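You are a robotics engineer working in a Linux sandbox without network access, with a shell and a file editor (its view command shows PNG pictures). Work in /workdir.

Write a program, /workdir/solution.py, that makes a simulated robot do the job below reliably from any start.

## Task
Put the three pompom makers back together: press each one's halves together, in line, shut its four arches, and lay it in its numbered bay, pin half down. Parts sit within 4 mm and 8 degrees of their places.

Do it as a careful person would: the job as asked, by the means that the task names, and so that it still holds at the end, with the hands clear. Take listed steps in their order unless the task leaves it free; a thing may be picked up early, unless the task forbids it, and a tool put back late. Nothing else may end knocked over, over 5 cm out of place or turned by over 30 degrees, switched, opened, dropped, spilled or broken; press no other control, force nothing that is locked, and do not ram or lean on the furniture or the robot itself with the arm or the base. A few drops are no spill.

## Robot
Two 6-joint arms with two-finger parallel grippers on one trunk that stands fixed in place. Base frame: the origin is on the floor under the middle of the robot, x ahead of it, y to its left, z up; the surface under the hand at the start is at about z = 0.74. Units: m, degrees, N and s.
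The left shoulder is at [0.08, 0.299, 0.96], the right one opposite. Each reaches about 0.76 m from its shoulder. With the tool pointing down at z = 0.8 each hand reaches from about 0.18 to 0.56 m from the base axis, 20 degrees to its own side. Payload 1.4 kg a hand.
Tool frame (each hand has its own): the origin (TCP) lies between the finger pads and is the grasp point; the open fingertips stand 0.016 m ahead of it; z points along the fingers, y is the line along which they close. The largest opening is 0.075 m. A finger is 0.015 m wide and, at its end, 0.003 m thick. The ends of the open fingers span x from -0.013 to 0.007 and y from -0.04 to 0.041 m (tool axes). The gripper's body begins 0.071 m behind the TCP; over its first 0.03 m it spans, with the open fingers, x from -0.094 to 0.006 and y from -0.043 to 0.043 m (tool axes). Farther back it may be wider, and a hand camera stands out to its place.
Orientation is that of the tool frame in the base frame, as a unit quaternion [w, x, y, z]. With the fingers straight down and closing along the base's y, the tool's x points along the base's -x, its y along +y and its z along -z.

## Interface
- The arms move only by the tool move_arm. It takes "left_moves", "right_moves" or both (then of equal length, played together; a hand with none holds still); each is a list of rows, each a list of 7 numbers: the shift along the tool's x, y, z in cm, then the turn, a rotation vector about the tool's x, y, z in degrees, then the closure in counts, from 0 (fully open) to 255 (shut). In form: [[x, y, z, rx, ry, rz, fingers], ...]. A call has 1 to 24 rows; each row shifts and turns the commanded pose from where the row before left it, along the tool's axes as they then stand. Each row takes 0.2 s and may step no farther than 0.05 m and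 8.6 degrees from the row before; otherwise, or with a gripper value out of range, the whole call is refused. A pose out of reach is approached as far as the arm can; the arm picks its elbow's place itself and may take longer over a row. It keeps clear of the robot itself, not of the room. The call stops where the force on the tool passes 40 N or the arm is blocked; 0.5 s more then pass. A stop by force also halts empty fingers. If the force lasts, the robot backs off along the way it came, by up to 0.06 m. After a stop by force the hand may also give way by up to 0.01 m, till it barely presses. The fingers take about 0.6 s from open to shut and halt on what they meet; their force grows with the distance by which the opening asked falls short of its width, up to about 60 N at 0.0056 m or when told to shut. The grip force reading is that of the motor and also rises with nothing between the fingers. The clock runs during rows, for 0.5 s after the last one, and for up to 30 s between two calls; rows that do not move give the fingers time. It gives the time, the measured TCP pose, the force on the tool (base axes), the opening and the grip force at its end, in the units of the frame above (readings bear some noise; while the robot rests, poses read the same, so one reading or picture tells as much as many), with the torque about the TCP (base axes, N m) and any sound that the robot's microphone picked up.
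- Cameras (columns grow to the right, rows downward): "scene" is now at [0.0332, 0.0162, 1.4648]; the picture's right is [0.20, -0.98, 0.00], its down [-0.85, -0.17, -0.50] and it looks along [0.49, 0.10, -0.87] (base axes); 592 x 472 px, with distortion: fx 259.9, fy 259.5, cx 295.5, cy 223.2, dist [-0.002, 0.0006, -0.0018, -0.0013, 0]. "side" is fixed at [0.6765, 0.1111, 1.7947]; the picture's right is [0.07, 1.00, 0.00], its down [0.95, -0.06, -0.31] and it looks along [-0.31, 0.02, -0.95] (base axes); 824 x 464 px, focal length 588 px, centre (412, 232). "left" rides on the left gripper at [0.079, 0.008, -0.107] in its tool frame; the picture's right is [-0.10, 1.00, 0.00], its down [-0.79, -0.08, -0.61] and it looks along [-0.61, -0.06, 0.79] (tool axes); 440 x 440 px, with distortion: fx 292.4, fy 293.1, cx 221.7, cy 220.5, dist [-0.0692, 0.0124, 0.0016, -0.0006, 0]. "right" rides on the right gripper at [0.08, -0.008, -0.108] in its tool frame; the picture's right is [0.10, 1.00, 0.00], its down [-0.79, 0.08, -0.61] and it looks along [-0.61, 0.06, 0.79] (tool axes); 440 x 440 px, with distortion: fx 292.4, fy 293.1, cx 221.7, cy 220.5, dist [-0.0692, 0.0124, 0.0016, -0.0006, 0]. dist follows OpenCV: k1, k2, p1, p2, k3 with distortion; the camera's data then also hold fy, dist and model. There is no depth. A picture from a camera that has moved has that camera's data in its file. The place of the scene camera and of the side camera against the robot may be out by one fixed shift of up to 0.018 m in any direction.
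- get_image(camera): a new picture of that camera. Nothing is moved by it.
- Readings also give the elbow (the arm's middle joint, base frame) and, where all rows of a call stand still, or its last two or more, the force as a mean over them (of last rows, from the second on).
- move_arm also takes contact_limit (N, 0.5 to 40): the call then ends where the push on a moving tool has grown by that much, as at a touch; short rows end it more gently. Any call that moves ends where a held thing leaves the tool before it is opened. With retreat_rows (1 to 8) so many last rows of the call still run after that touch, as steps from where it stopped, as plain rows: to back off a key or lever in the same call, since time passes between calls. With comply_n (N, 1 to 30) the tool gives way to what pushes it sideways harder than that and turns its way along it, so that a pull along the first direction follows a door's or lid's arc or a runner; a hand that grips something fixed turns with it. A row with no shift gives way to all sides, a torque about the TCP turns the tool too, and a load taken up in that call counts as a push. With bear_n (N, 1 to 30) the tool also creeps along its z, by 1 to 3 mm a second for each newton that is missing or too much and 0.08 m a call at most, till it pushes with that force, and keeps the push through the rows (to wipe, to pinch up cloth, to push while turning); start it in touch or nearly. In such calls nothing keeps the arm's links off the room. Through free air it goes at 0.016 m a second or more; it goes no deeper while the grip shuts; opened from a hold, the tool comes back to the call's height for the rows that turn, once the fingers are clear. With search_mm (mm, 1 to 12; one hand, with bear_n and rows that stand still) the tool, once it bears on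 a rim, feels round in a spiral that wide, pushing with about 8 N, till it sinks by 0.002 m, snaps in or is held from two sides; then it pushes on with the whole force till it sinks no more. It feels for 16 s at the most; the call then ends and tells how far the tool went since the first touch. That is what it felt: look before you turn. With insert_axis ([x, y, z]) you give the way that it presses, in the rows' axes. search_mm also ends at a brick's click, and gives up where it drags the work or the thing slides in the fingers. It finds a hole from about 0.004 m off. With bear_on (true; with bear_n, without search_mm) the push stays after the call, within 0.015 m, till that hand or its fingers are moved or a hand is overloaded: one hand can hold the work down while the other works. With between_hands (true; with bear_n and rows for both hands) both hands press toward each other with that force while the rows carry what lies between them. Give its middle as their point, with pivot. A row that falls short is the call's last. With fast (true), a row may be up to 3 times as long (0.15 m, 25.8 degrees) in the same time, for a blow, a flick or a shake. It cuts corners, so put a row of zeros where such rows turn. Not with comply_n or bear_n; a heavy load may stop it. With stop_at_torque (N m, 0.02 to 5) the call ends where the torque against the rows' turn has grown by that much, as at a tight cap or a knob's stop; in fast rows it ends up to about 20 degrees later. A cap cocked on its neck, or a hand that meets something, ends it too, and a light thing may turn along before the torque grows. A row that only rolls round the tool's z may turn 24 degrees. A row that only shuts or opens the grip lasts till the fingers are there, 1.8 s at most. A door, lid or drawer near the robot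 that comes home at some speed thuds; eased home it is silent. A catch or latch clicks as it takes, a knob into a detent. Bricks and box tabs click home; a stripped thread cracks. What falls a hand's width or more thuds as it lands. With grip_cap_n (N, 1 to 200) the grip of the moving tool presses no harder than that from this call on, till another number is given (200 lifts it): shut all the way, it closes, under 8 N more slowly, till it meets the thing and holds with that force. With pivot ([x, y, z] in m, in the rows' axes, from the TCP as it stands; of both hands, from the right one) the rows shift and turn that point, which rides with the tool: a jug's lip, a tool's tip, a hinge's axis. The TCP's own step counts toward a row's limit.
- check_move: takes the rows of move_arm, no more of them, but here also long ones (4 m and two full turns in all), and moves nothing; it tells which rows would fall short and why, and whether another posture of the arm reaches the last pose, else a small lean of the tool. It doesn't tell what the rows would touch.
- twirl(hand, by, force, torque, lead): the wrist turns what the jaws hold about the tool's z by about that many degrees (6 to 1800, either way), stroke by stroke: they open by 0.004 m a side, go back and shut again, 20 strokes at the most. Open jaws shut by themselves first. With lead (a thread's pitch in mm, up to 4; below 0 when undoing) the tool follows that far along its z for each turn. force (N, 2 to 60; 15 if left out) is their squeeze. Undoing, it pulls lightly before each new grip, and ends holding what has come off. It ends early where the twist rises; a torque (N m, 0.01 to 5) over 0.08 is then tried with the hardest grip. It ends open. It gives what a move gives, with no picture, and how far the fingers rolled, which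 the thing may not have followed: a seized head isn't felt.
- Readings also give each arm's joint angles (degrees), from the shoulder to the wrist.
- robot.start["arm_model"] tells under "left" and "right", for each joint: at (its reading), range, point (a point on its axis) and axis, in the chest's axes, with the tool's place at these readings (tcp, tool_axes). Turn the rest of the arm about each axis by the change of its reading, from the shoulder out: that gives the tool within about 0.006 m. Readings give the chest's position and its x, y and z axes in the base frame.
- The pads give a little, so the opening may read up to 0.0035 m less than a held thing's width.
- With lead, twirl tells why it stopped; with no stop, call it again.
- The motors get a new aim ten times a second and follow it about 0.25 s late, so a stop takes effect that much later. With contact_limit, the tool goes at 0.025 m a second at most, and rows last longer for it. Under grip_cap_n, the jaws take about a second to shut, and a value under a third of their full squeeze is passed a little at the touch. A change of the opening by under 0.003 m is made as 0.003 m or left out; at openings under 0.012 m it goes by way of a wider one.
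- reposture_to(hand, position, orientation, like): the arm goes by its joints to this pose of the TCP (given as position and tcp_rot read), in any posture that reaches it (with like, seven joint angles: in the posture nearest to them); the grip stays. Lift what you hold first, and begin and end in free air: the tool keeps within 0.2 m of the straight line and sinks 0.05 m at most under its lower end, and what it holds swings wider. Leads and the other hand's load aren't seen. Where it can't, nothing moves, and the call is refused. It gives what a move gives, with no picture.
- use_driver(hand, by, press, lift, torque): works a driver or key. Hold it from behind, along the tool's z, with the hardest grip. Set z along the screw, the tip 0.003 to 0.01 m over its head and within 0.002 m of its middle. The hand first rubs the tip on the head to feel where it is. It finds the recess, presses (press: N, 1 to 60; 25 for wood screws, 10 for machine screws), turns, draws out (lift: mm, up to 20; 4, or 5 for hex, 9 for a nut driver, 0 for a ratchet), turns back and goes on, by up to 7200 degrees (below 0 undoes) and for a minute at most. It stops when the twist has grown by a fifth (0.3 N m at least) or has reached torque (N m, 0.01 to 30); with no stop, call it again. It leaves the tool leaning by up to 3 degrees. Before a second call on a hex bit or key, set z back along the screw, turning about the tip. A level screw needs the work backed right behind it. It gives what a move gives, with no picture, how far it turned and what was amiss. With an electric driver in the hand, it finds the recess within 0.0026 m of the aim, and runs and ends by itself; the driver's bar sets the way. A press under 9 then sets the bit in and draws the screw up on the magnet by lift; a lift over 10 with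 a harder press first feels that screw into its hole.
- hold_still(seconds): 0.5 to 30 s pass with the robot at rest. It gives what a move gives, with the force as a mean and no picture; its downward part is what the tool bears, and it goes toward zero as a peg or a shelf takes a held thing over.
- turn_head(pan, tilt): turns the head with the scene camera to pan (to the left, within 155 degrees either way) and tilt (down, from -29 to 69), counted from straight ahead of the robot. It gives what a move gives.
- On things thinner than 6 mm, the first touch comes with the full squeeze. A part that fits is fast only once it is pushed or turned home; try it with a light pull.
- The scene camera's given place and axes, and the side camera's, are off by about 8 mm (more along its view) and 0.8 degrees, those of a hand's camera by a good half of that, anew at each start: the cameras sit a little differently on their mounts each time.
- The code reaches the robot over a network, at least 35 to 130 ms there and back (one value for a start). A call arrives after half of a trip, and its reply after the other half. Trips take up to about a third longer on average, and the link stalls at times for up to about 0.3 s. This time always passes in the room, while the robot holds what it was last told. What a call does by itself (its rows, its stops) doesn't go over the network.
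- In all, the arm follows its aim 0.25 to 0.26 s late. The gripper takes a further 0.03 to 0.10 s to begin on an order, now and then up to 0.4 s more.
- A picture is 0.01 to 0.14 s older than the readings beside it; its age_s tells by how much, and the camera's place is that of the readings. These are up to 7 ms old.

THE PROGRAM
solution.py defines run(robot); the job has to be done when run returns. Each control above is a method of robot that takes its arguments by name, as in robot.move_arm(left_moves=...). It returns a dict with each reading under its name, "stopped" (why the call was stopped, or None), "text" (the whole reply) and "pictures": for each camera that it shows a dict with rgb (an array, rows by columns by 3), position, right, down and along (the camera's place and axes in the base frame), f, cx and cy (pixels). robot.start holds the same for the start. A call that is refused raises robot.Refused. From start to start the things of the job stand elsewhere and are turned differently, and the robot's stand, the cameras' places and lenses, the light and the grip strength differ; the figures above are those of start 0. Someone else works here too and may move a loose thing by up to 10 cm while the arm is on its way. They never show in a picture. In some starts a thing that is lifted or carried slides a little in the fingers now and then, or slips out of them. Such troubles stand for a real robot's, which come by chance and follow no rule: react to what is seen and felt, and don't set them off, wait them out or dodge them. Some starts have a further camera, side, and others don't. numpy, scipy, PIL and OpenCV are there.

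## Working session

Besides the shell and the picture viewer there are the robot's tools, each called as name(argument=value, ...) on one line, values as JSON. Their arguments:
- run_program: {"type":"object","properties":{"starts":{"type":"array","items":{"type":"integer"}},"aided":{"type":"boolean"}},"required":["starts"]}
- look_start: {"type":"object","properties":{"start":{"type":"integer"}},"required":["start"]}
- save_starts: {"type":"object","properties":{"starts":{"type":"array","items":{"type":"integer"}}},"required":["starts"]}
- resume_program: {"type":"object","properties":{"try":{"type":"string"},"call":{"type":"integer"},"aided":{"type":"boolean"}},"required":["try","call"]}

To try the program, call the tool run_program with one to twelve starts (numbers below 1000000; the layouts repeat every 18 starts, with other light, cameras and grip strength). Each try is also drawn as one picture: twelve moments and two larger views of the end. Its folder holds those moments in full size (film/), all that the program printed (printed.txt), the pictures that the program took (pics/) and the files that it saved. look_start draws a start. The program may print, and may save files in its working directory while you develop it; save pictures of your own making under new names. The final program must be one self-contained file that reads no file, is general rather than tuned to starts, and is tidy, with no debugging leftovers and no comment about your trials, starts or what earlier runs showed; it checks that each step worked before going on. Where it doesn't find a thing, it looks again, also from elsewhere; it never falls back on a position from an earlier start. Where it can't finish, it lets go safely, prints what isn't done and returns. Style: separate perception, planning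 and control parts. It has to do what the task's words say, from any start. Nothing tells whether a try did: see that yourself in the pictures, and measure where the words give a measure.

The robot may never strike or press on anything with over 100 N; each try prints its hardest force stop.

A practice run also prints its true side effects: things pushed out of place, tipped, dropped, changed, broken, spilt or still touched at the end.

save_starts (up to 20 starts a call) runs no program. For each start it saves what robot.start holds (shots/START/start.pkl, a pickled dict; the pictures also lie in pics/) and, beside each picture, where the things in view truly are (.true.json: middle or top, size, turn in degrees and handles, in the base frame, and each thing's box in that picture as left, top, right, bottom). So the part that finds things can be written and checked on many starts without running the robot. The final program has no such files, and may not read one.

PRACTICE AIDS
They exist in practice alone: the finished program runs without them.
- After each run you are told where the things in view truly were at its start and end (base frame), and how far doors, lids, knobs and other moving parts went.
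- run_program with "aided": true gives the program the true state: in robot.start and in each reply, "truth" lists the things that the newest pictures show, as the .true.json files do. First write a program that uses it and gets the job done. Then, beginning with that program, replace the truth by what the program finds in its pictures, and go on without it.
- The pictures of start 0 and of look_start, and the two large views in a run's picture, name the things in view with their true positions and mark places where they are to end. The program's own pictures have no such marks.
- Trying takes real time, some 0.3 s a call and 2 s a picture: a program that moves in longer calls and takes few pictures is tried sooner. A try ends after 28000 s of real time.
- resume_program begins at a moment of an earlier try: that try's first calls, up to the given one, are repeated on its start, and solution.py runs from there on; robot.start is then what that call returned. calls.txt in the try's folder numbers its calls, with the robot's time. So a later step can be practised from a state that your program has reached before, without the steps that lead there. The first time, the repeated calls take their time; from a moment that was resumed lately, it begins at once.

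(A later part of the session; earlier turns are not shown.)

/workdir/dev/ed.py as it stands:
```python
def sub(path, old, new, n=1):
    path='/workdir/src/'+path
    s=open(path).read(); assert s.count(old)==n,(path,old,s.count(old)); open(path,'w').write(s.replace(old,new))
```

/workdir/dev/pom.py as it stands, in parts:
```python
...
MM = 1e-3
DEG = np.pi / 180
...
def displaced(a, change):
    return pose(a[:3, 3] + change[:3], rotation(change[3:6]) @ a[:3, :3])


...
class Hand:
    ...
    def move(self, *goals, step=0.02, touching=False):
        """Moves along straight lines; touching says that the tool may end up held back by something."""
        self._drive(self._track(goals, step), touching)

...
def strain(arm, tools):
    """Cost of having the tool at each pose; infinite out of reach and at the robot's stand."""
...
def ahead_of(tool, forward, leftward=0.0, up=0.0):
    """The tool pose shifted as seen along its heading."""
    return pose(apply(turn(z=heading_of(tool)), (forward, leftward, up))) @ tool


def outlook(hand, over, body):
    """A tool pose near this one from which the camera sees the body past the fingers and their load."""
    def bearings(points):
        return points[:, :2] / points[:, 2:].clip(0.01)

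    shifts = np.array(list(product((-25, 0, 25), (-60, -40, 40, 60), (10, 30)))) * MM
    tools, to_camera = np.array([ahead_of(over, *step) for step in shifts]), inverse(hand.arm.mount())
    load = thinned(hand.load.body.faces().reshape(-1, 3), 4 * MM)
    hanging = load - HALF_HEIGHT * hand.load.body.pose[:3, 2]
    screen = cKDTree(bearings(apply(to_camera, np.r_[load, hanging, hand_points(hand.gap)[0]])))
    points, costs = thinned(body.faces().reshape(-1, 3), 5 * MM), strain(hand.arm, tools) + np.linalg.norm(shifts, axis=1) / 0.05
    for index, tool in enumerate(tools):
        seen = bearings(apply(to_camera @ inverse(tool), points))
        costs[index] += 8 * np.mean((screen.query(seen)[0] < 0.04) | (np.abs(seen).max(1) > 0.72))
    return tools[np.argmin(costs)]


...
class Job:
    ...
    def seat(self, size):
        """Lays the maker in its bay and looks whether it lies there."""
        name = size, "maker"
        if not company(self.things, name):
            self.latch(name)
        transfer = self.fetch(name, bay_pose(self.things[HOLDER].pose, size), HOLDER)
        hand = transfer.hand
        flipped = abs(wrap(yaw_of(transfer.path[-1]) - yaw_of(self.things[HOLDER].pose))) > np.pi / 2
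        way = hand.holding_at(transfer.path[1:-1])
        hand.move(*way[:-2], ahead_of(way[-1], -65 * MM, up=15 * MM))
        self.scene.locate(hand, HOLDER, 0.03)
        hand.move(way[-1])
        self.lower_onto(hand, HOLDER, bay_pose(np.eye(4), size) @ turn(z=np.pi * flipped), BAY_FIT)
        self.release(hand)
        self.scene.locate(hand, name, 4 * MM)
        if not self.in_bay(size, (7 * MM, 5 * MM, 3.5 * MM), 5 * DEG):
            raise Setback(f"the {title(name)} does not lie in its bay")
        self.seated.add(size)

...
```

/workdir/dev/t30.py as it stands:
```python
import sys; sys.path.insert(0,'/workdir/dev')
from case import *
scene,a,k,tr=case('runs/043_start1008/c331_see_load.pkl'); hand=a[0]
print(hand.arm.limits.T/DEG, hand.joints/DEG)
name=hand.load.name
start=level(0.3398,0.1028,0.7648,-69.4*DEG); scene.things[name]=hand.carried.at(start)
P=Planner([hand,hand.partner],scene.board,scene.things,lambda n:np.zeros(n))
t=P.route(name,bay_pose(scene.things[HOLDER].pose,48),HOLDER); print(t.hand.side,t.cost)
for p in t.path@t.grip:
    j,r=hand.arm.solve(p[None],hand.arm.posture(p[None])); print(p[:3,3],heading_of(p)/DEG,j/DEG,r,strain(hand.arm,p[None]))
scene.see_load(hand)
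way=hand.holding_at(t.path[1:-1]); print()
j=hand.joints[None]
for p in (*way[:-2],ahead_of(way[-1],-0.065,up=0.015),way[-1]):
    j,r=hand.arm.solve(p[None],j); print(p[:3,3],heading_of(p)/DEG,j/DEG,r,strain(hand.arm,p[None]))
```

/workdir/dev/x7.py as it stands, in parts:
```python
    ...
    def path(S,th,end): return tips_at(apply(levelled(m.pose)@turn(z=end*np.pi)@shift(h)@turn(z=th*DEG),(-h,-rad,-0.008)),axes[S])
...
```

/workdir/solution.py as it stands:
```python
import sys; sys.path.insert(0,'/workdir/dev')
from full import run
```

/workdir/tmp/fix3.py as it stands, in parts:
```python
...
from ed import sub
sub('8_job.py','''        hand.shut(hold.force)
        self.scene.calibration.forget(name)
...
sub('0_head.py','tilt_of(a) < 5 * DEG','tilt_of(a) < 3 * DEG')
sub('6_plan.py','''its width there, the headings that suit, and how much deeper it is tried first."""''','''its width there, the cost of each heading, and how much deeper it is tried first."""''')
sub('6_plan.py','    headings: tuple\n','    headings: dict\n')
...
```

```bash
cd /workdir; export OMP_NUM_THREADS=1; cat > tmp/e.py <<'E'
import sys; sys.path.insert(0,'/workdir/dev')
from ed import sub
sub('6_plan.py','''def outlook(hand, over, body):''','''def within_easy_reach(hand, tool):
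    """This tool pose, or one that is shifted and turned a little where that spares the arm much strain."""
    changes = np.array(list(product((0, -1, 1), repeat=3)))
    tools = np.array([displaced(tool, np.r_[x, y, 0, 0, 0, yaw]) for x, y, yaw in changes * (20 * MM, 20 * MM, 12 * DEG)])
    return tools[np.argmin(strain(hand.arm, tools) + 1.5 * np.abs(changes).sum(1))]


def outlook(hand, over, body):''')
sub('8_job.py','hand.move(*way[:-2], ahead_of(way[-1], -65 * MM, up=15 * MM))','hand.move(*way[:-2], within_easy_reach(hand, ahead_of(way[-1], -65 * MM, up=15 * MM)))')
E
python tmp/e.py; python dev/build.py; awk 'length>130' dev/pom.py; sed -i 's/ahead_of(way\[-1\],-0.065,up=0.015)/within_easy_reach(hand,ahead_of(way[-1],-0.065,up=0.015))/' dev/t30.py; python dev/t30.py | tail -n 4; grep -h "!!!" runs/03[3-9]*/log.txt runs/04*/log.txt 2>/dev/null | sed 's/^#[0-9]* //; s/[345]8 mm //g' | sort | uniq -c | sort -rn
```

```text
[0.39 0.1  0.84] -63.83858083217327 [[ 36.97  46.05  74.88  64.61  92.86 -26.57]] [ True] [0.]
[0.44 0.09 0.84] -91.32766970151556 [[ 37.05  50.13  67.32  65.01  96.3  -53.9 ]] [ True] [0.]
[0.57 0.14 0.85] -134.30584744020015 [[  25.12   57.5    50.08   65.88   97.53 -109.39]] [ True] [0.9]
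[0.54 0.08 0.84] -146.30584744020015 [[  32.15   52.61   62.72   57.37   97.15 -114.41]] [ True] [1.75]
     16 t=129 !!! Looking again, because Can't get local object 'run.<locals>.shut'.
      8 t=139 !!! Looking again, because Can't get local object 'run.<locals>.shut'.
      8 t=136 !!! Looking again, because Can't get local object 'run.<locals>.shut'.
      8 t=130 !!! Looking again, because Can't get local object 'run.<locals>.shut'.
      8 t=126 !!! Looking again, because Can't get local object 'run.<locals>.shut'.
      6 t=129 !!! The maker is NOT done.
      6 t=1059 !!! The maker lies shut in its bay.
      3 t=993 !!! The maker lies shut in its bay.
      3 t=985 !!! The maker lies shut in its bay.
      3 t=982 !!! The maker lies shut in its bay.
      3 t=981 !!! The maker lies shut in its bay.
      3 t=978 !!! The maker lies shut in its bay.
      3 t=971 !!! The maker lies shut in its bay.
      3 t=968 !!! The maker lies shut in its bay.
      3 t=963 !!! The maker lies shut in its bay.
      3 t=950 !!! The maker lies shut in its bay.
      3 t=945 !!! The maker lies shut in its bay.
      3 t=931 !!! The maker lies shut in its bay.
      3 t=909 !!! The maker lies shut in its bay.
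      3 t=904 !!! The maker lies shut in its bay.
      3 t=888 !!! The maker lies shut in its bay.
      3 t=886 !!! The maker lies shut in its bay.
      3 t=139 !!! The maker is NOT done.
      3 t=136 !!! The maker is NOT done.
      3 t=130 !!! The maker is NOT done.
      3 t=126 !!! The maker is NOT done.
      3 t=1256 !!! The maker lies shut in its bay.
      3 t=1250 !!! The maker lies shut in its bay.
      3 t=1169 !!! The maker lies shut in its bay.
      3 t=1086 !!! The maker lies shut in its bay.
      3 t=1035 !!! The maker lies shut in its bay.
      3 t=1017 !!! The maker lies shut in its bay.
      3 t=1012 !!! The maker lies shut in its bay.
      3 t=1007 !!! The maker lies shut in its bay.
      3 t=1006 !!! The maker lies shut in its bay.
      3 t=1002 !!! The maker lies shut in its bay.
      2 t=1989 !!! The maker lies shut in its bay.
      1 t=806 !!! Looking again, because a place is out of reach.
      1 t=754 !!! Looking again, because the grip on the maker failed.
      1 t=718 !!! Looking again, because a place is out of reach.
      1 t=678 !!! Looking again, because the left hand was stopped: out of reach.
      1 t=659 !!! Looking again, because the grip on the maker failed.
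      1 t=638 !!! Looking again, because the socket half does not go home on the pin half.
      1 t=629 !!! Looking again, because a place is out of reach.
      1 t=562 !!! Looking again, because the maker is not where it was.
      1 t=500 !!! Looking again, because the socket half does not go home on the pin half.
      1 t=48 !!! Looking again, because not all parts were found.
      1 t=400 !!! Looking again, because the socket half is not where it was.
      1 t=383 !!! Looking again, because the maker does not go home on the holder.
      1 t=374 !!! Looking again, because the pin half is not where it was.
      1 t=336 !!! Looking again, because the socket half is not where it was.
      1 t=322 !!! Looking again, because the pin half is not in the fingers as it should be.
      1 t=313 !!! Looking again, because the pin half is not in the fingers as it should be.
      1 t=282 !!! Looking again, because not all parts were found.
      1 t=270 !!! Looking again, because the socket half is not where it was.
      1 t=244 !!! Looking again, because the pin half is not where it was.
      1 t=222 !!! Looking again, because no way was found to carry the pin half.
      1 t=213 !!! Looking again, because not all parts were found.
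      1 t=1989 !!! The maker is NOT done.
      1 t=197 !!! Looking again, because the socket half is not where it was.
      1 t=1965 !!! Looking again, because not all parts were found.
      1 t=1903 !!! Looking again, because not all parts were found.
      1 t=1843 !!! Looking again, because not all parts were found.
      1 t=181 !!! Looking again, because the pin half is not where it was.
      1 t=1779 !!! Looking again, because not all parts were found.
      1 t=1715 !!! Looking again, because not all parts were found.
      1 t=168 !!! Looking again, because the maker is not where it was.
      1 t=1657 !!! Looking again, because not all parts were found.
      1 t=164 !!! Looking again, because no way was found to carry the socket half.
      1 t=1596 !!! Looking again, because not all parts were found.
      1 t=1536 !!! Looking again, because not all parts were found.
      1 t=120 !!! Looking again, because not all parts were found.
      1 t=1168 !!! Looking again, because not all parts were found.
      1 t=1108 !!! Looking again, because not all parts were found.
      1 t=1048 !!! Looking again, because not all parts were found.
```

```bash
cd /workdir; cat runs/039_start1010/printed.txt; ls runs/039_start1010; grep -n "out of reach" runs/039_start1010/calls.txt | cut -c1-400 | head; grep -l "out of reach" runs/03[3-9]*/calls*.txt runs/04*/calls*.txt
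```

```text
Looking again, because the 38 mm socket half is not where it was.
Looking again, because the left hand was stopped: out of reach.
Looking again, because the left hand was stopped: out of reach.
Looking again, because the 38 mm socket half is not where it was.
Looking again, because the 38 mm socket half is not where it was.
Looking again, because the 38 mm socket half is not where it was.
Looking again, because the 38 mm socket half is not where it was.
Looking again, because the 38 mm socket half is not where it was.
Looking again, because the 38 mm socket half is not where it was.
The 38 mm maker is NOT done.
The 48 mm maker lies shut in its bay.
The 58 mm maker lies shut in its bay.
calls.txt
film
film.png
pics
printed.txt
solution.py
runs/035_start128/calls_full.txt
```

```bash
cd /workdir; head -3 runs/039_start1010/calls.txt | cut -c1-300; wc -l runs/039_start1010/calls.txt; sed -n 20,130p runs/039_start1010/calls.txt | cut -c1-110 | awk '{printf "%s | ", $0; if (NR%2==0) print ""}' | cut -c1-230; ls runs/039_start1010/pics | grep png | tr '\n' ' ' | cut -c1-1500; grep -n -B3 -A3 "out of reach" runs/035_start128/calls_full.txt | cut -c1-500
```

```text
1 4.0 s move_arm
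2 4.1 s get_image
3 9.3 s move_arm
596 runs/039_start1010/calls.txt
20 46.2 s move_arm | 21 46.2 s get_image | 
22 48.7 s move_arm | 23 48.8 s get_image | 
24 70.3 s move_arm | 25 70.4 s get_image | 
26 72.4 s move_arm | 27 72.4 s get_image | 
28 74.1 s move_arm | 29 75.3 s move_arm | 
30 76.6 s move_arm | 31 77.4 s move_arm | 
32 79.4 s move_arm | 33 80.8 s move_arm | 
34 80.8 s get_image | 35 83.6 s move_arm | 
36 83.7 s get_image | 37 85.7 s move_arm | 
38 87.2 s move_arm | 39 88.0 s move_arm | 
40 89.0 s move_arm | 41 90.8 s move_arm | 
42 92.1 s move_arm | 43 92.1 s get_image | 
44 98.2 s move_arm | 45 98.4 s get_image | 
46 100.2 s move_arm | 47 100.3 s get_image | 
48 104.0 s move_arm | 49 105.2 s move_arm | 
50 105.9 s move_arm | 51 107.1 s move_arm | 
52 107.8 s move_arm | 53 108.6 s move_arm | 
54 109.4 s move_arm | 55 111.6 s move_arm | 
56 112.9 s move_arm | 57 113.0 s get_image | 
58 117.6 s move_arm | 59 117.6 s get_image | 
60 119.8 s move_arm | 61 121.2 s move_arm | 
62 122.3 s move_arm | 63 123.3 s move_arm | 
64 125.1 s move_arm | 65 126.2 s move_arm | 
66 126.3 s get_image | 67 132.4 s move_arm | 
68 133.6 s move_arm | 69 137.5 s move_arm | 
70 137.6 s get_image | 71 139.8 s move_arm | 
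72 139.8 s get_image | 73 143.1 s move_arm | 
74 146.5 s move_arm | 75 151.9 s move_arm | 
76 154.1 s move_arm | 77 154.1 s get_image | 
78 159.9 s move_arm | 79 159.9 s get_image | 
80 164.7 s move_arm | 81 164.8 s get_image | 
82 167.1 s move_arm | 83 167.1 s get_image | 
84 172.2 s move_arm | 85 172.3 s get_image | 
86 176.9 s move_arm | 87 177.0 s get_image | 
88 181.6 s move_arm | 89 181.6 s get_image | 
90 184.1 s move_arm | 91 184.2 s get_image | 
92 218.3 s move_arm | 93 218.4 s get_image | 
94 220.2 s move_arm | 95 220.3 s get_image | 
96 223.9 s move_arm | 97 225.1 s move_arm | 
98 225.8 s move_arm | 99 227.2 s move_arm | 
100 228.0 s move_arm | 101 230.0 s move_arm | 
102 231.3 s move_arm | 103 231.4 s get_image | 
104 234.8 s move_arm | 105 234.8 s get_image | 
106 236.7 s move_arm | 107 238.1 s move_arm | 
108 239.2 s move_arm | 109 240.0 s move_arm | 
110 241.8 s move_arm | 111 243.5 s move_arm | 
112 243.5 s get_image | 113 248.6 s move_arm | 
114 248.6 s get_image | 115 250.4 s move_arm | 
116 250.4 s get_image | 117 253.8 s move_arm | 
118 255.0 s move_arm | 119 255.8 s move_arm | 
120 256.6 s move_arm | 121 257.9 s move_arm | 
122 258.7 s move_arm | 123 260.8 s move_arm | 
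124 262.4 s move_arm | 125 262.5 s get_image | 
126 266.6 s move_arm | 127 266.7 s get_image | 
128 268.4 s move_arm | 129 269.9 s move_arm | 
130 271.1 s move_arm | 
000_left.png 000_right.png 000_scene.png 000_side.png 002_left.png 005_right.png 007_scene.png 011_left.png 014_left.png 016_left.png 019_left.png 022_right.png 024_right.png 027_right.png 029_right.png 032_left.png 034_left.png 042_left.png 045_left.png 053_left.png 056_left.png 058_left.png 070_left.png 073_left.png 081_left.png 086_right.png 089_right.png 095_left.png 097_left.png 100_left.png 102_left.png 105_right.png 107_right.png 110_right.png 112_right.png 115_left.png 117_left.png 126_left.png 128_left.png 136_left.png 138_left.png 140_left.png 150_left.png 152_left.png 160_left.png 162_left.png 164_left.png 172_left.png 174_left.png 176_left.png 182_left.png 183_left.png 191_left.png 195_left.png 200_right.png 222_right.png 229_left.png 231_left.png 245_right.png 247_right.png 259_right.png 261_right.png 265_right.png 270_right.png 276_right.png 279_right.png 281_right.png 283_right.png 285_right.png 289_left.png 291_left.png 294_left.png 296_left.png 300_left.png 302_left.png 308_left.png 310_left.png 317_left.png 321_right.png 323_right.png 329_right.png 332_right.png 334_right.png 337_right.png 341_right.png 346_right.png 351_right.png 356_right.png 360_right.png 366_right.png 367_right.png 375_right.png 379_right.png 383_left.png 405_right.png 409_right.png 411_right.png 419_right.png 421_right.png 431_right.png 433_right.png 436_right.png 440_right.png 446_right.png 448_right.png 451_right.png 453_right.png 455_right.png 459_left.png 461_left.png 463_left.png 4
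6577-left_grip_force: 0.1
6578-left_joint angles: [9.2, -3.4, 0.0, 150.9, 36.0, 88.9, -102.3]
6579-left_elbow: [0.0651, 0.2991, 1.2238]
6580:left hand out of reach, approached as far as the arm can: row 4 (row 4: the arm would meet the robot's body; short by 0.005 m and 0.0 degrees)
6581-right_position: [0.2314, -0.4928, 0.9941]
6582-right_tcp_rot: [0.051, -0.038, 0.998, -0.001]
6583-right_contact_force: [-0.7, 1.8, -0.4]
```

```bash
cd /workdir; python -m pyflakes dev/pom.py 2>&1 | head; grep -n "#" dev/pom.py | grep -v "# =====" | cut -c1-170; wc dev/pom.py; grep -n "open(\|pickle\|import " dev/pom.py | grep -v "hand.open\|def open"
```

```text
python3.13: No module named pyflakes
21:TIP = 0.016                     # fingertips ahead of the TCP
30:# Geometry
129:# Shapes (drawn in millimetres)
134:HOLDER = (0, "holder")          # things are named (size, kind)
135:HALF_HEIGHT = 16 * MM           # a half's origin lies in the plane where the halves meet
136:REST = {"pin": HALF_HEIGHT, "socket": 0.0, "maker": HALF_HEIGHT, "holder": 0.0}      # origin over the underside
138:APPARENT = {38: 1.012, 48: 1.003, 58: 1.0}      # the brighter the plastic, the larger it looks
382:# Perception: fitting shapes to a picture
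387:# Schedules of a fit, stage by stage: pixel size, iterations, and whether light and shade count beside colour.
695:# Perception: finding things by their colour and outline
700:SEARCHED_BEYOND = np.array([0.015, 0.125])      # the board's long edges and its ends
798:        # Along the board's long edges the table would pass for white arches; past its ends they show only by their shade.
856:# Perception: telling what a thing is
884:        # The pale table along the board's edge can pass for white arches that are shut, but it has no dark hub.
902:        liking = np.r_[0.15, 0.03, np.zeros(len(swung) - 2), 0.04]      # for as it is, shut and wide open
968:# Calibration: where the hands and their cameras truly are
973:LEAST_BEND = 31 * DEG                   # a straighter elbow follows its commands poorly
1159:# Control: one arm with its gripper and camera
1203:    FRICTION = np.array([0.27, 0.7, 0.43, 0.4, 0.33, 0.42]) * DEG       # how far each joint trails its command
1204:    STIFFNESS = np.array([80, 80, 80, 10, 10, 10])                      # N m per radian
1206:    NUDGING = [2, 3, 4]                                                 # joints with short levers
1211:        self.joints, self.lead = self.arm.rest, np.zeros(6)             # the command is joints + lead
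1371:# Planning: grips, ways and places to work
1374:FROM_PADS = shift(-1.5 * MM, 0, -9.5 * MM)      # the TCP, from where the pads grip
1379:BULKS = np.array([(0, 0, 16, 48), (0, 0, -80, 64), (80, 0, -107, 50)]) * MM      # balls around the hand: x, y, z, radius
1383:DETOUR = 1.5                                    # cost of setting a thing down once more
1731:# Perception: the scene as last seen
1734:FIRM = 0.003                    # freedom of an arch that nothing has touched
1928:        # In coarse pixels, the little that shows of the lower thing is easily mistaken for the shadow beside it.
1939:# The job
1942:INNER_STATIONS, OUTER_STATIONS = (0.0, 0.16), (0.32, 0.42)          # of the survey, sideways from the board's middle
1943:HEAD_POSES = ((0, 55), (25, 55), (-25, 55), (0, 65), (0, 40))       # pan and tilt in degrees
1944:PRESS_FORCES, LATCHING_FORCE = (24, 29), 50                         # newtons
1945:GRIPPED_WITHIN, LATCHED_WITHIN = 3.5 * MM, 1.2 * MM                 # of the width that the fingers should read
1979:    # ----- Looking round
2017:    # ----- Taking and setting down
2100:    # ----- The three steps for each maker
2254:    # ----- Setbacks
2291:            except Exception as trouble:        # whatever went wrong, the hands let go and the job starts from a fresh look
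  2301  13752 118618 dev/pom.py
7:from dataclasses import dataclass, replace
8:from functools import lru_cache
9:from itertools import islice, product
11:import cv2
12:import numpy as np
13:from scipy import sparse
14:from scipy.spatial import cKDTree
15:from scipy.spatial.transform import Rotation
```

```bash
cd /workdir; cat src/1_shapes.py; sed -n 108,190p src/4_calib.py
```

```text
# =============================================================================================
# Shapes (drawn in millimetres)
# =============================================================================================

HUB, ARCH, STEEL, PRINT, WOOD, FINGER, DIGITS = range(7)
LABEL = {38: 7, 48: 8, 58: 9}
HOLDER = (0, "holder")          # things are named (size, kind)
HALF_HEIGHT = 16 * MM           # a half's origin lies in the plane where the halves meet
REST = {"pin": HALF_HEIGHT, "socket": 0.0, "maker": HALF_HEIGHT, "holder": 0.0}      # origin over the underside
WIDE_OPEN = 169 * DEG
APPARENT = {38: 1.012, 48: 1.003, 58: 1.0}      # the brighter the plastic, the larger it looks
BOARD_HALF, HOLDER_HALF = np.array([180, 440]) * MM, np.array([69, 107]) * MM
BAY_FLOOR, HOLDER_TOP = 7 * MM, 20.4 * MM
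BAY_PLACE = {38: (9 * MM, 74 * MM), 48: (9 * MM, 10 * MM), 58: (9 * MM, -64 * MM)}


@dataclass(frozen=True)
class Mesh:
    """Triangles with a material and a link each; link k > 0 turns about hinges[k - 1]."""
    faces: np.ndarray
    material: np.ndarray
    link: np.ndarray
    hinges: np.ndarray


def build_mesh(pieces, hinges=(), scale=1.0):
    counts = [len(faces) for faces, _, _ in pieces]
    return Mesh(np.concatenate([p[0] for p in pieces]) * scale * MM, np.repeat([p[1] for p in pieces], counts),
                np.repeat([p[2] for p in pieces], counts), np.reshape(hinges, (-1, 3)) * scale * MM)


def loft(rings, endless=False):
    """Outward-facing triangles between successive closed rings."""
    rings = np.asarray(rings, float)
    k, n, _ = rings.shape
    i, j = np.meshgrid(np.arange(k if endless else k - 1), np.arange(n), indexing="ij")
    a, b, c, d = i * n + j, i * n + (j + 1) % n, (i + 1) % k * n + (j + 1) % n, (i + 1) % k * n + j
    corners = np.concatenate([np.stack([a, b, c], -1), np.stack([a, c, d], -1)])
    faces = [rings.reshape(-1, 3)[corners.reshape(-1, 3)]]
    for ring in () if endless else (rings[0], rings[-1][::-1]):
        faces.append(np.stack([np.roll(ring, -1, 0), ring, np.broadcast_to(ring.mean(0), ring.shape)], 1))
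    faces = np.concatenate(faces)
    return faces if np.linalg.det(faces).sum() > 0 else faces[:, ::-1]


def at_height(outline, z):
    return np.c_[outline, np.full(len(outline), z)]


def lathe(profile, x=0.0, sides=14):
    around = np.arange(sides) * 2 * np.pi / sides
    return loft([at_height(polar(radius, around) + (x, 0), z) for radius, z in profile])


def wall(xs, inner, outer, bottom, top):
    return loft([[(x, a, bottom), (x, b, bottom), (x, b, top), (x, a, top)]
                 for x, a, b in np.broadcast(xs, inner, outer)])


def block(low, high, cells):
    faces = []
    for k, (side, order) in product(range(3), ((high, 1), (low, -1))):
        i, j = (k + 1) % 3, (k + 2) % 3
        grid = np.full((cells[i] + 1, cells[j] + 1, 3), float(side[k]))
        grid[..., i] = np.linspace(low[i], high[i], cells[i] + 1)[:, None]
        grid[..., j] = np.linspace(low[j], high[j], cells[j] + 1)
        a, b, c, d = grid[:-1, :-1], grid[1:, :-1], grid[1:, 1:], grid[:-1, 1:]
        both = np.concatenate([np.stack([a, b, c], 2), np.stack([a, c, d], 2)])
        faces.append(both.reshape(-1, 3, 3)[:, ::order])
    return np.concatenate(faces)


def hinge_reach(size):
    """From the middle of a maker to a hinge."""
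    return (size / 2 + 10) * MM


def disc_width(size):
    return 0.746 * size * MM


def hub_faces(size):
    """One end of the bar and one side of the pierced disc."""
    h = hinge_reach(size) / MM
    width = np.r_[np.linspace(0.133 * size, 5.25, 9), 4.7, 3.15, 0.8]
    faces = [wall(np.r_[np.linspace(0, h, 9), h + 2.4, h + 4.2, h + 5.25], -width, width, 0, 3)]
    for first, middle, last in ((10, 50, 70), (70, 90, 110), (110, 130, 170)):
        around = np.linspace(first, last, 13) * DEG
        rim = polar(size * (0.373 - 0.0175 * (1 - np.abs(np.cos(6 * around))) ** 1.5), around)
        rim = np.r_[rim, rim[-1:] * 0.75, rim[-1:] * 0.5, [[0, 0]], rim[:1] * 0.5, rim[:1] * 0.75]
        centre = polar(0.258 * size, middle * DEG)
        hole = centre + 0.056 * size * (rim - centre) / np.linalg.norm(rim - centre, axis=1)[:, None]
        rings = [at_height(rim, 0.4), at_height(rim, 2.55), at_height(hole, 2.55), at_height(hole, 0.4)]
        faces.append(loft(rings, endless=True))
    return np.concatenate(faces)


def arch_faces(size):
    """A shut arch: the trough, the arm to the hinge at +x, the barrel and the catch."""
    h, outer, inner = hinge_reach(size) / MM, size / 2 + 0.58, 0.198 * size
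    across = polar(1, np.linspace(0, np.pi, 11)).round(9)
    across = np.sign(across) * np.abs(across) ** 0.35
    profile = np.r_[across * ((outer - inner) / 2, 7.55), across[::-1] * ((outer - inner) / 2 - 2.1, 6.55)]
    profile += (outer + inner) / 2, 8.3
    trough = loft([np.c_[polar(profile[:, 0], a) + (0, 0.52), profile[:, 1]] for a in np.linspace(0, np.pi, 17)])
    catch_x = np.r_[np.linspace(inner, h - 6.3, 5), h + np.array([-3.5, 0.5, 4.8, 9.9])]
    catch_y = np.r_[[0.62] * 5, 4.9, 5.5, 4.65, 6.8]
    catch = wall(catch_x, catch_y, catch_y + np.r_[[2.3] * 5, [1.7] * 4], 3.8, 15.35)
    arm = wall(np.linspace(-h, -inner, 6), 0.62, 2.92, 3.8, 15.35)
    return np.concatenate([trough, catch, arm, lathe([(4.95, 3.8), (4.95, 15.35)], -h)]) * (-1, -1, 1)


def half_pieces(size, socket, first_link=1):
    h = hinge_reach(size) / MM
    pieces = [(lathe([(6.4, 2.9), (5, 5.5), (3.65, 16)]), HUB, 0), (lathe([(3.5, -0.05), (3.5, 0.1)], sides=8), PRINT, 0)]
    if not socket:
        pieces.append((lathe([(1.35, 16), (1.35, 24.3), (0.7, 25.3)], sides=8), STEEL, 0))
    for link, sign in enumerate((1, -1), first_link):
        pieces += [(hub_faces(size) * (sign, sign, 1), HUB, 0), (arch_faces(size) * (sign, sign, 1), ARCH, link),
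                   (lathe([(2, -0.2), (2, 16.05)], sign * h, 10), STEEL, 0)]
    if socket:
        return [(((0, 0, 16) + faces * (1, 1, -1))[:, ::-1], material, link) for faces, material, link in pieces]
    return [(faces - (0, 0, 16), material, link) for faces, material, link in pieces]


@lru_cache(None)
def part_mesh(size, kind):
    """A "pin" half, a "socket" half or a whole "maker". An arch's angle is 0 when shut."""
    h = hinge_reach(size) / MM
    hinges = [(h, 0, 0), (-h, 0, 0)]
    if kind == "maker":
        return build_mesh(half_pieces(size, False) + half_pieces(size, True, 3), hinges * 2, APPARENT[size])
    return build_mesh(half_pieces(size, kind == "socket"), hinges, APPARENT[size])


@lru_cache(None)
def holder_mesh():
    top, floor, pieces, edge = HOLDER_TOP / MM, BAY_FLOOR / MM, [], 107
    for size in SIZES:
        x, y = np.divide(BAY_PLACE[size], MM)
        near, far, right, left = x - size / 2 - 23.1, x + size / 2 + 23.1, y - size / 2 - 2.3, y + size / 2 + 2.3
        pieces += [(block((-69, left, 0), (69, edge, top), (8, 1, 2)), WOOD, 0),
                   (block((-69, right, 0), (near, left, top), (2, 3, 2)), WOOD, 0),
                   (block((far, right, 0), (69, left, top), (1, 3, 2)), WOOD, 0),
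                   (block((near, right, 0), (far, left, floor), (8, 5, 1)), HUB, 0),
                   (block((-65.6, y - 18.1, top), (-47.2, y + 18.1, top + 0.1), (4, 6, 1)), LABEL[size], 0),
                   (block((-62.9, y - 10, top), (-49.9, y + 10, top + 0.2), (1, 1, 1)), DIGITS, 0)]
        edge = right
    return build_mesh(pieces + [(block((-69, -107, 0), (69, edge, top), (8, 1, 2)), WOOD, 0)])


def title(name):
    return "holder" if name == HOLDER else f"{name[0]} mm {name[1]}" + " half" * (name[1] != "maker")


def on_board(board, points, margin=0.0):
    return (np.abs(apply(inverse(board), points)[..., :2]) < BOARD_HALF - margin).all(-1)


def bay_pose(holder, size):
    """Where a maker lies in its bay."""
    return levelled(holder) @ shift(*BAY_PLACE[size], BAY_FLOOR + HALF_HEIGHT)


def finger_mesh(gap):
    """The two wedge-shaped fingers in the tool frame."""
    z = np.r_[16, 15, 13, 10, np.linspace(5, -50, 12)]
    rounding = np.r_[4.45, 2.2, 0.7, [0] * 13]
    front = np.interp(z, (-50, 16), (10.6, 8.2)) - rounding
    back = np.interp(z, (-50, 16), (-51.6, -5.25)) + rounding
    thick = np.interp(z, (-50, -20, 0, 13, 16), (19, 7.4, 3.35, 2.05, 0.4))
    one = loft([[(a, 0, h), ((2 * a + b) / 3, 0, h), ((a + 2 * b) / 3, 0, h), (b, 0, h), (b, t, h), (a, t, h), (a, t / 2, h)]
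                for a, b, t, h in zip(front, back, thick, z)]) + (0, gap / MM / 2, 0)
    return build_mesh([(one, FINGER, 0), ((one * (1, -1, 1))[:, ::-1], FINGER, 0)])


def box_corners(xs, ys, zs):
    return np.array(list(product(xs, ys, zs)), float) * MM


class Body:
    """A mesh at a pose, with the angles of its arches."""

    def __init__(self, mesh, place, angles=()):
        self.mesh, self.pose, self.angles = mesh, place.copy(), np.array(angles, float)

    def at(self, place):
        return Body(self.mesh, place, self.angles)

    def facing(self, yaw):
        """The same part, described so that its x axis points to the side of this direction."""
        if abs(wrap(yaw_of(self.pose) - yaw)) <= np.pi / 2:
            return self
        return Body(self.mesh, self.pose @ turn(z=np.pi), self.angles.reshape(-1, 2)[:, ::-1].ravel())

    def faces(self):
        faces = self.mesh.faces.copy()
        for link, (angle, hinge) in enumerate(zip(self.angles, self.mesh.hinges), 1):
            own = self.mesh.link == link
            faces[own] = (faces[own] - hinge) @ rotation((0, 0, angle)).T + hinge
        return apply(self.pose, faces)

    def motion(self, points, links):
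        """How points on these links move with shift, rotation and arch angles."""
        rates = np.zeros((len(points), 6 + len(self.angles), 3))
        rates[:, :3] = np.eye(3)
        rates[:, 3:6] = np.cross(np.eye(3), (points - self.pose[:3, 3])[:, None])
        for link, hinge in enumerate(apply(self.pose, self.mesh.hinges), 1):
            rates[links == link, 5 + link] = np.cross(self.pose[:3, 2], points[links == link] - hinge)
        return rates

    def change_from(self, other):
        return np.r_[difference(other.pose, self.pose), self.angles - other.angles]

    def changed(self, change):
        return Body(self.mesh, displaced(self.pose, change), self.angles + change[6:])


def joined(size, pin, socket):
    """The maker that these halves form, where the socket half is."""
    return Body(part_mesh(size, "maker"), socket.pose, np.r_[pin.facing(yaw_of(socket.pose)).angles, socket.angles])


def covers(body, point, within=8 * MM):
    """Whether a point lies this close to the body, seen from above."""
    return np.linalg.norm(body.faces()[:, 0, :2] - point, axis=1).min() < within


def overlap(a, b):
    return covers(a, b.pose[:2, 3]) or covers(b, a.pose[:2, 3])


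def company(things, name):
    """The things that this one lies on or under."""
    def together(a, b):
        if a == HOLDER:
            return (np.abs(apply(inverse(things[a].pose), things[b].pose[:3, 3])[:2]) < HOLDER_HALF + 0.01).all()
        return together(b, a) if b == HOLDER else distance(things[a].pose, things[b].pose) < 0.04

    return [other for other in things if other != name and together(name, other)]


def laden_holder(things, without=None):
    """The holder and the parts in it as one rigid body."""
    holder = things[HOLDER]
    faces, material = [holder_mesh().faces], [holder_mesh().material]
    for name in set(company(things, HOLDER)) - {without}:
        faces.append(apply(inverse(holder.pose), things[name].faces()))
        material.append(np.where(things[name].mesh.material == ARCH, LABEL[name[0]], things[name].mesh.material))
    material = np.concatenate(material)
    return Body(Mesh(np.concatenate(faces), material, 0 * material, np.zeros((0, 3))), holder.pose)

@dataclass
class Record:
    """A sighting of a landmark; whitening scales its misfit by its noise, the three parts that tell of the level first."""
    arm: ArmModel
    joints: np.ndarray
    in_camera: np.ndarray
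    landmark: Landmark
    whitening: np.ndarray


class Calibration:
    """Fits both arms' errors to the latest sightings of things that lie level on the board; stray sightings count little."""

    PLAY = np.r_[1.2 * MM, 1.2 * MM, 0.8 * MM, [0.45 * DEG] * 3]
    LEVEL_FIRST, FREE = [2, 3, 4, 0, 1, 5], [0, 1, 5]
    MEMORY = 80

    def __init__(self, arms):
        self.arms, self.landmarks, self.records, self.tips = list(arms), {}, [], {}

    def forget(self, name):
        self.landmarks.pop(name, None)

    def see_fingers(self, arm, tip_in_camera):
        """Takes in where the camera sees the point between the fingertips."""
        self.tips[arm] = tip_in_camera

    def see_lying(self, arm, joints, name, in_camera, fit, height):
        """Takes in a sighting of a thing that should lie level with its origin at this height."""
        seen = arm.camera(joints) @ in_camera
        place, known = level(*seen[:2, 3], height, yaw_of(seen)), self.landmarks.get(name)
        if not known or distance(known.pose, place) > 0.08 or abs(wrap(yaw_of(known.pose) - yaw_of(place))) > 20 * DEG:
            self.landmarks[name] = Landmark(place)
        ray = np.r_[(seen - arm.camera(joints))[:3, 3], 0, 0, 0]
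        noise = 4 * fit.covariance[:6, :6] + np.diag(self.PLAY ** 2) + np.outer(ray, ray) * 0.005 ** 2
        noise *= np.interp(fit.agreement, (0.6, 0.85), (3, 1)) ** 2
        order = np.eye(6)[self.LEVEL_FIRST]
        whitening = np.linalg.solve(np.linalg.cholesky(order @ noise @ order.T), order)
        self.records = self.records[1 - self.MEMORY:] + [Record(arm, joints, in_camera, self.landmarks[name], whitening)]

    def _slot(self, arm):
        return self.arms.index(arm) * len(arm.SPREAD) + np.arange(len(arm.SPREAD))

    def _firm_equations(self, count):
        """Misfits and their rates of change for what is never in doubt: errors are small, and the fingertips are on the tool."""
        spread = np.tile(ArmModel.SPREAD, len(self.arms))
        misfits = [np.concatenate([arm.errors for arm in self.arms]) / spread]
        rates = [np.eye(len(spread), count) / spread[:, None]]
        for arm, tip in self.tips.items():
            mount, rate = arm.mount(), np.zeros((3, count))
            rate[:, self._slot(arm)[arm.CAMERA]] = np.c_[np.eye(3), np.cross(np.eye(3), mount[:3, :3] @ tip).T]
            misfits.append((apply(mount, tip) - (0, 0, TIP)) / (0.4 * MM))
            rates.append(rate / (0.4 * MM))
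        return np.concatenate(misfits), np.concatenate(rates)

    def _sighting_equations(self, slots, count):
        misfits, rates = np.zeros((len(self.records), 6)), np.zeros((len(self.records), 6, count))
        for record, misfit, rate in zip(self.records, misfits, rates):
            seen = record.arm.camera(record.joints) @ record.in_camera
            misfit[:] = record.whitening @ difference(record.landmark.pose, seen)
            rate[:, self._slot(record.arm)] = record.whitening @ record.arm.sensitivity(record.joints, seen[:3, 3])
            rate[:, slots[record.landmark]] = -record.whitening[:, self.FREE]
        return misfits, rates

    def solve(self):
        """Least squares, reweighted first mildly and then sharply against sightings that disagree; the latest count most."""
        landmarks, first = dict.fromkeys(record.landmark for record in self.records), len(self.arms) * len(ArmModel.SPREAD)
        slots = {landmark: first + 3 * index + np.arange(3) for index, landmark in enumerate(landmarks)}
        count, freshness = first + 3 * len(slots), 0.5 + 0.5 * 0.8 ** np.arange(len(self.records))[::-1, None]
        weights = np.ones((len(self.records), 6))
        for sharpness in (0.5, 1):
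            firm, firm_rates = self._firm_equations(count)
            misfits, rates = self._sighting_equations(slots, count)
            for _ in range(10):
                roots = np.sqrt(weights * freshness)
                rows = np.r_[firm_rates, (rates * roots[..., None]).reshape(-1, count)]
                change = -np.linalg.solve(rows.T @ rows, rows.T @ np.r_[firm, (misfits * roots).ravel()])
                left = np.cumsum((misfits + rates @ change) ** 2, 1)[:, [2, 2, 2, 5, 5, 5]]
                weights = (1 + left / 9) ** -sharpness
            for arm in self.arms:
                arm.errors = arm.errors + change[self._slot(arm)]
            for landmark, slot in slots.items():
                landmark.pose = displaced(landmark.pose, change[slot] @ np.eye(6)[self.FREE])
```

```bash
cd /workdir; cp dev/pom.py solution.py; cp solution.py tmp/sol_044.py
```

```text
(no output)
```

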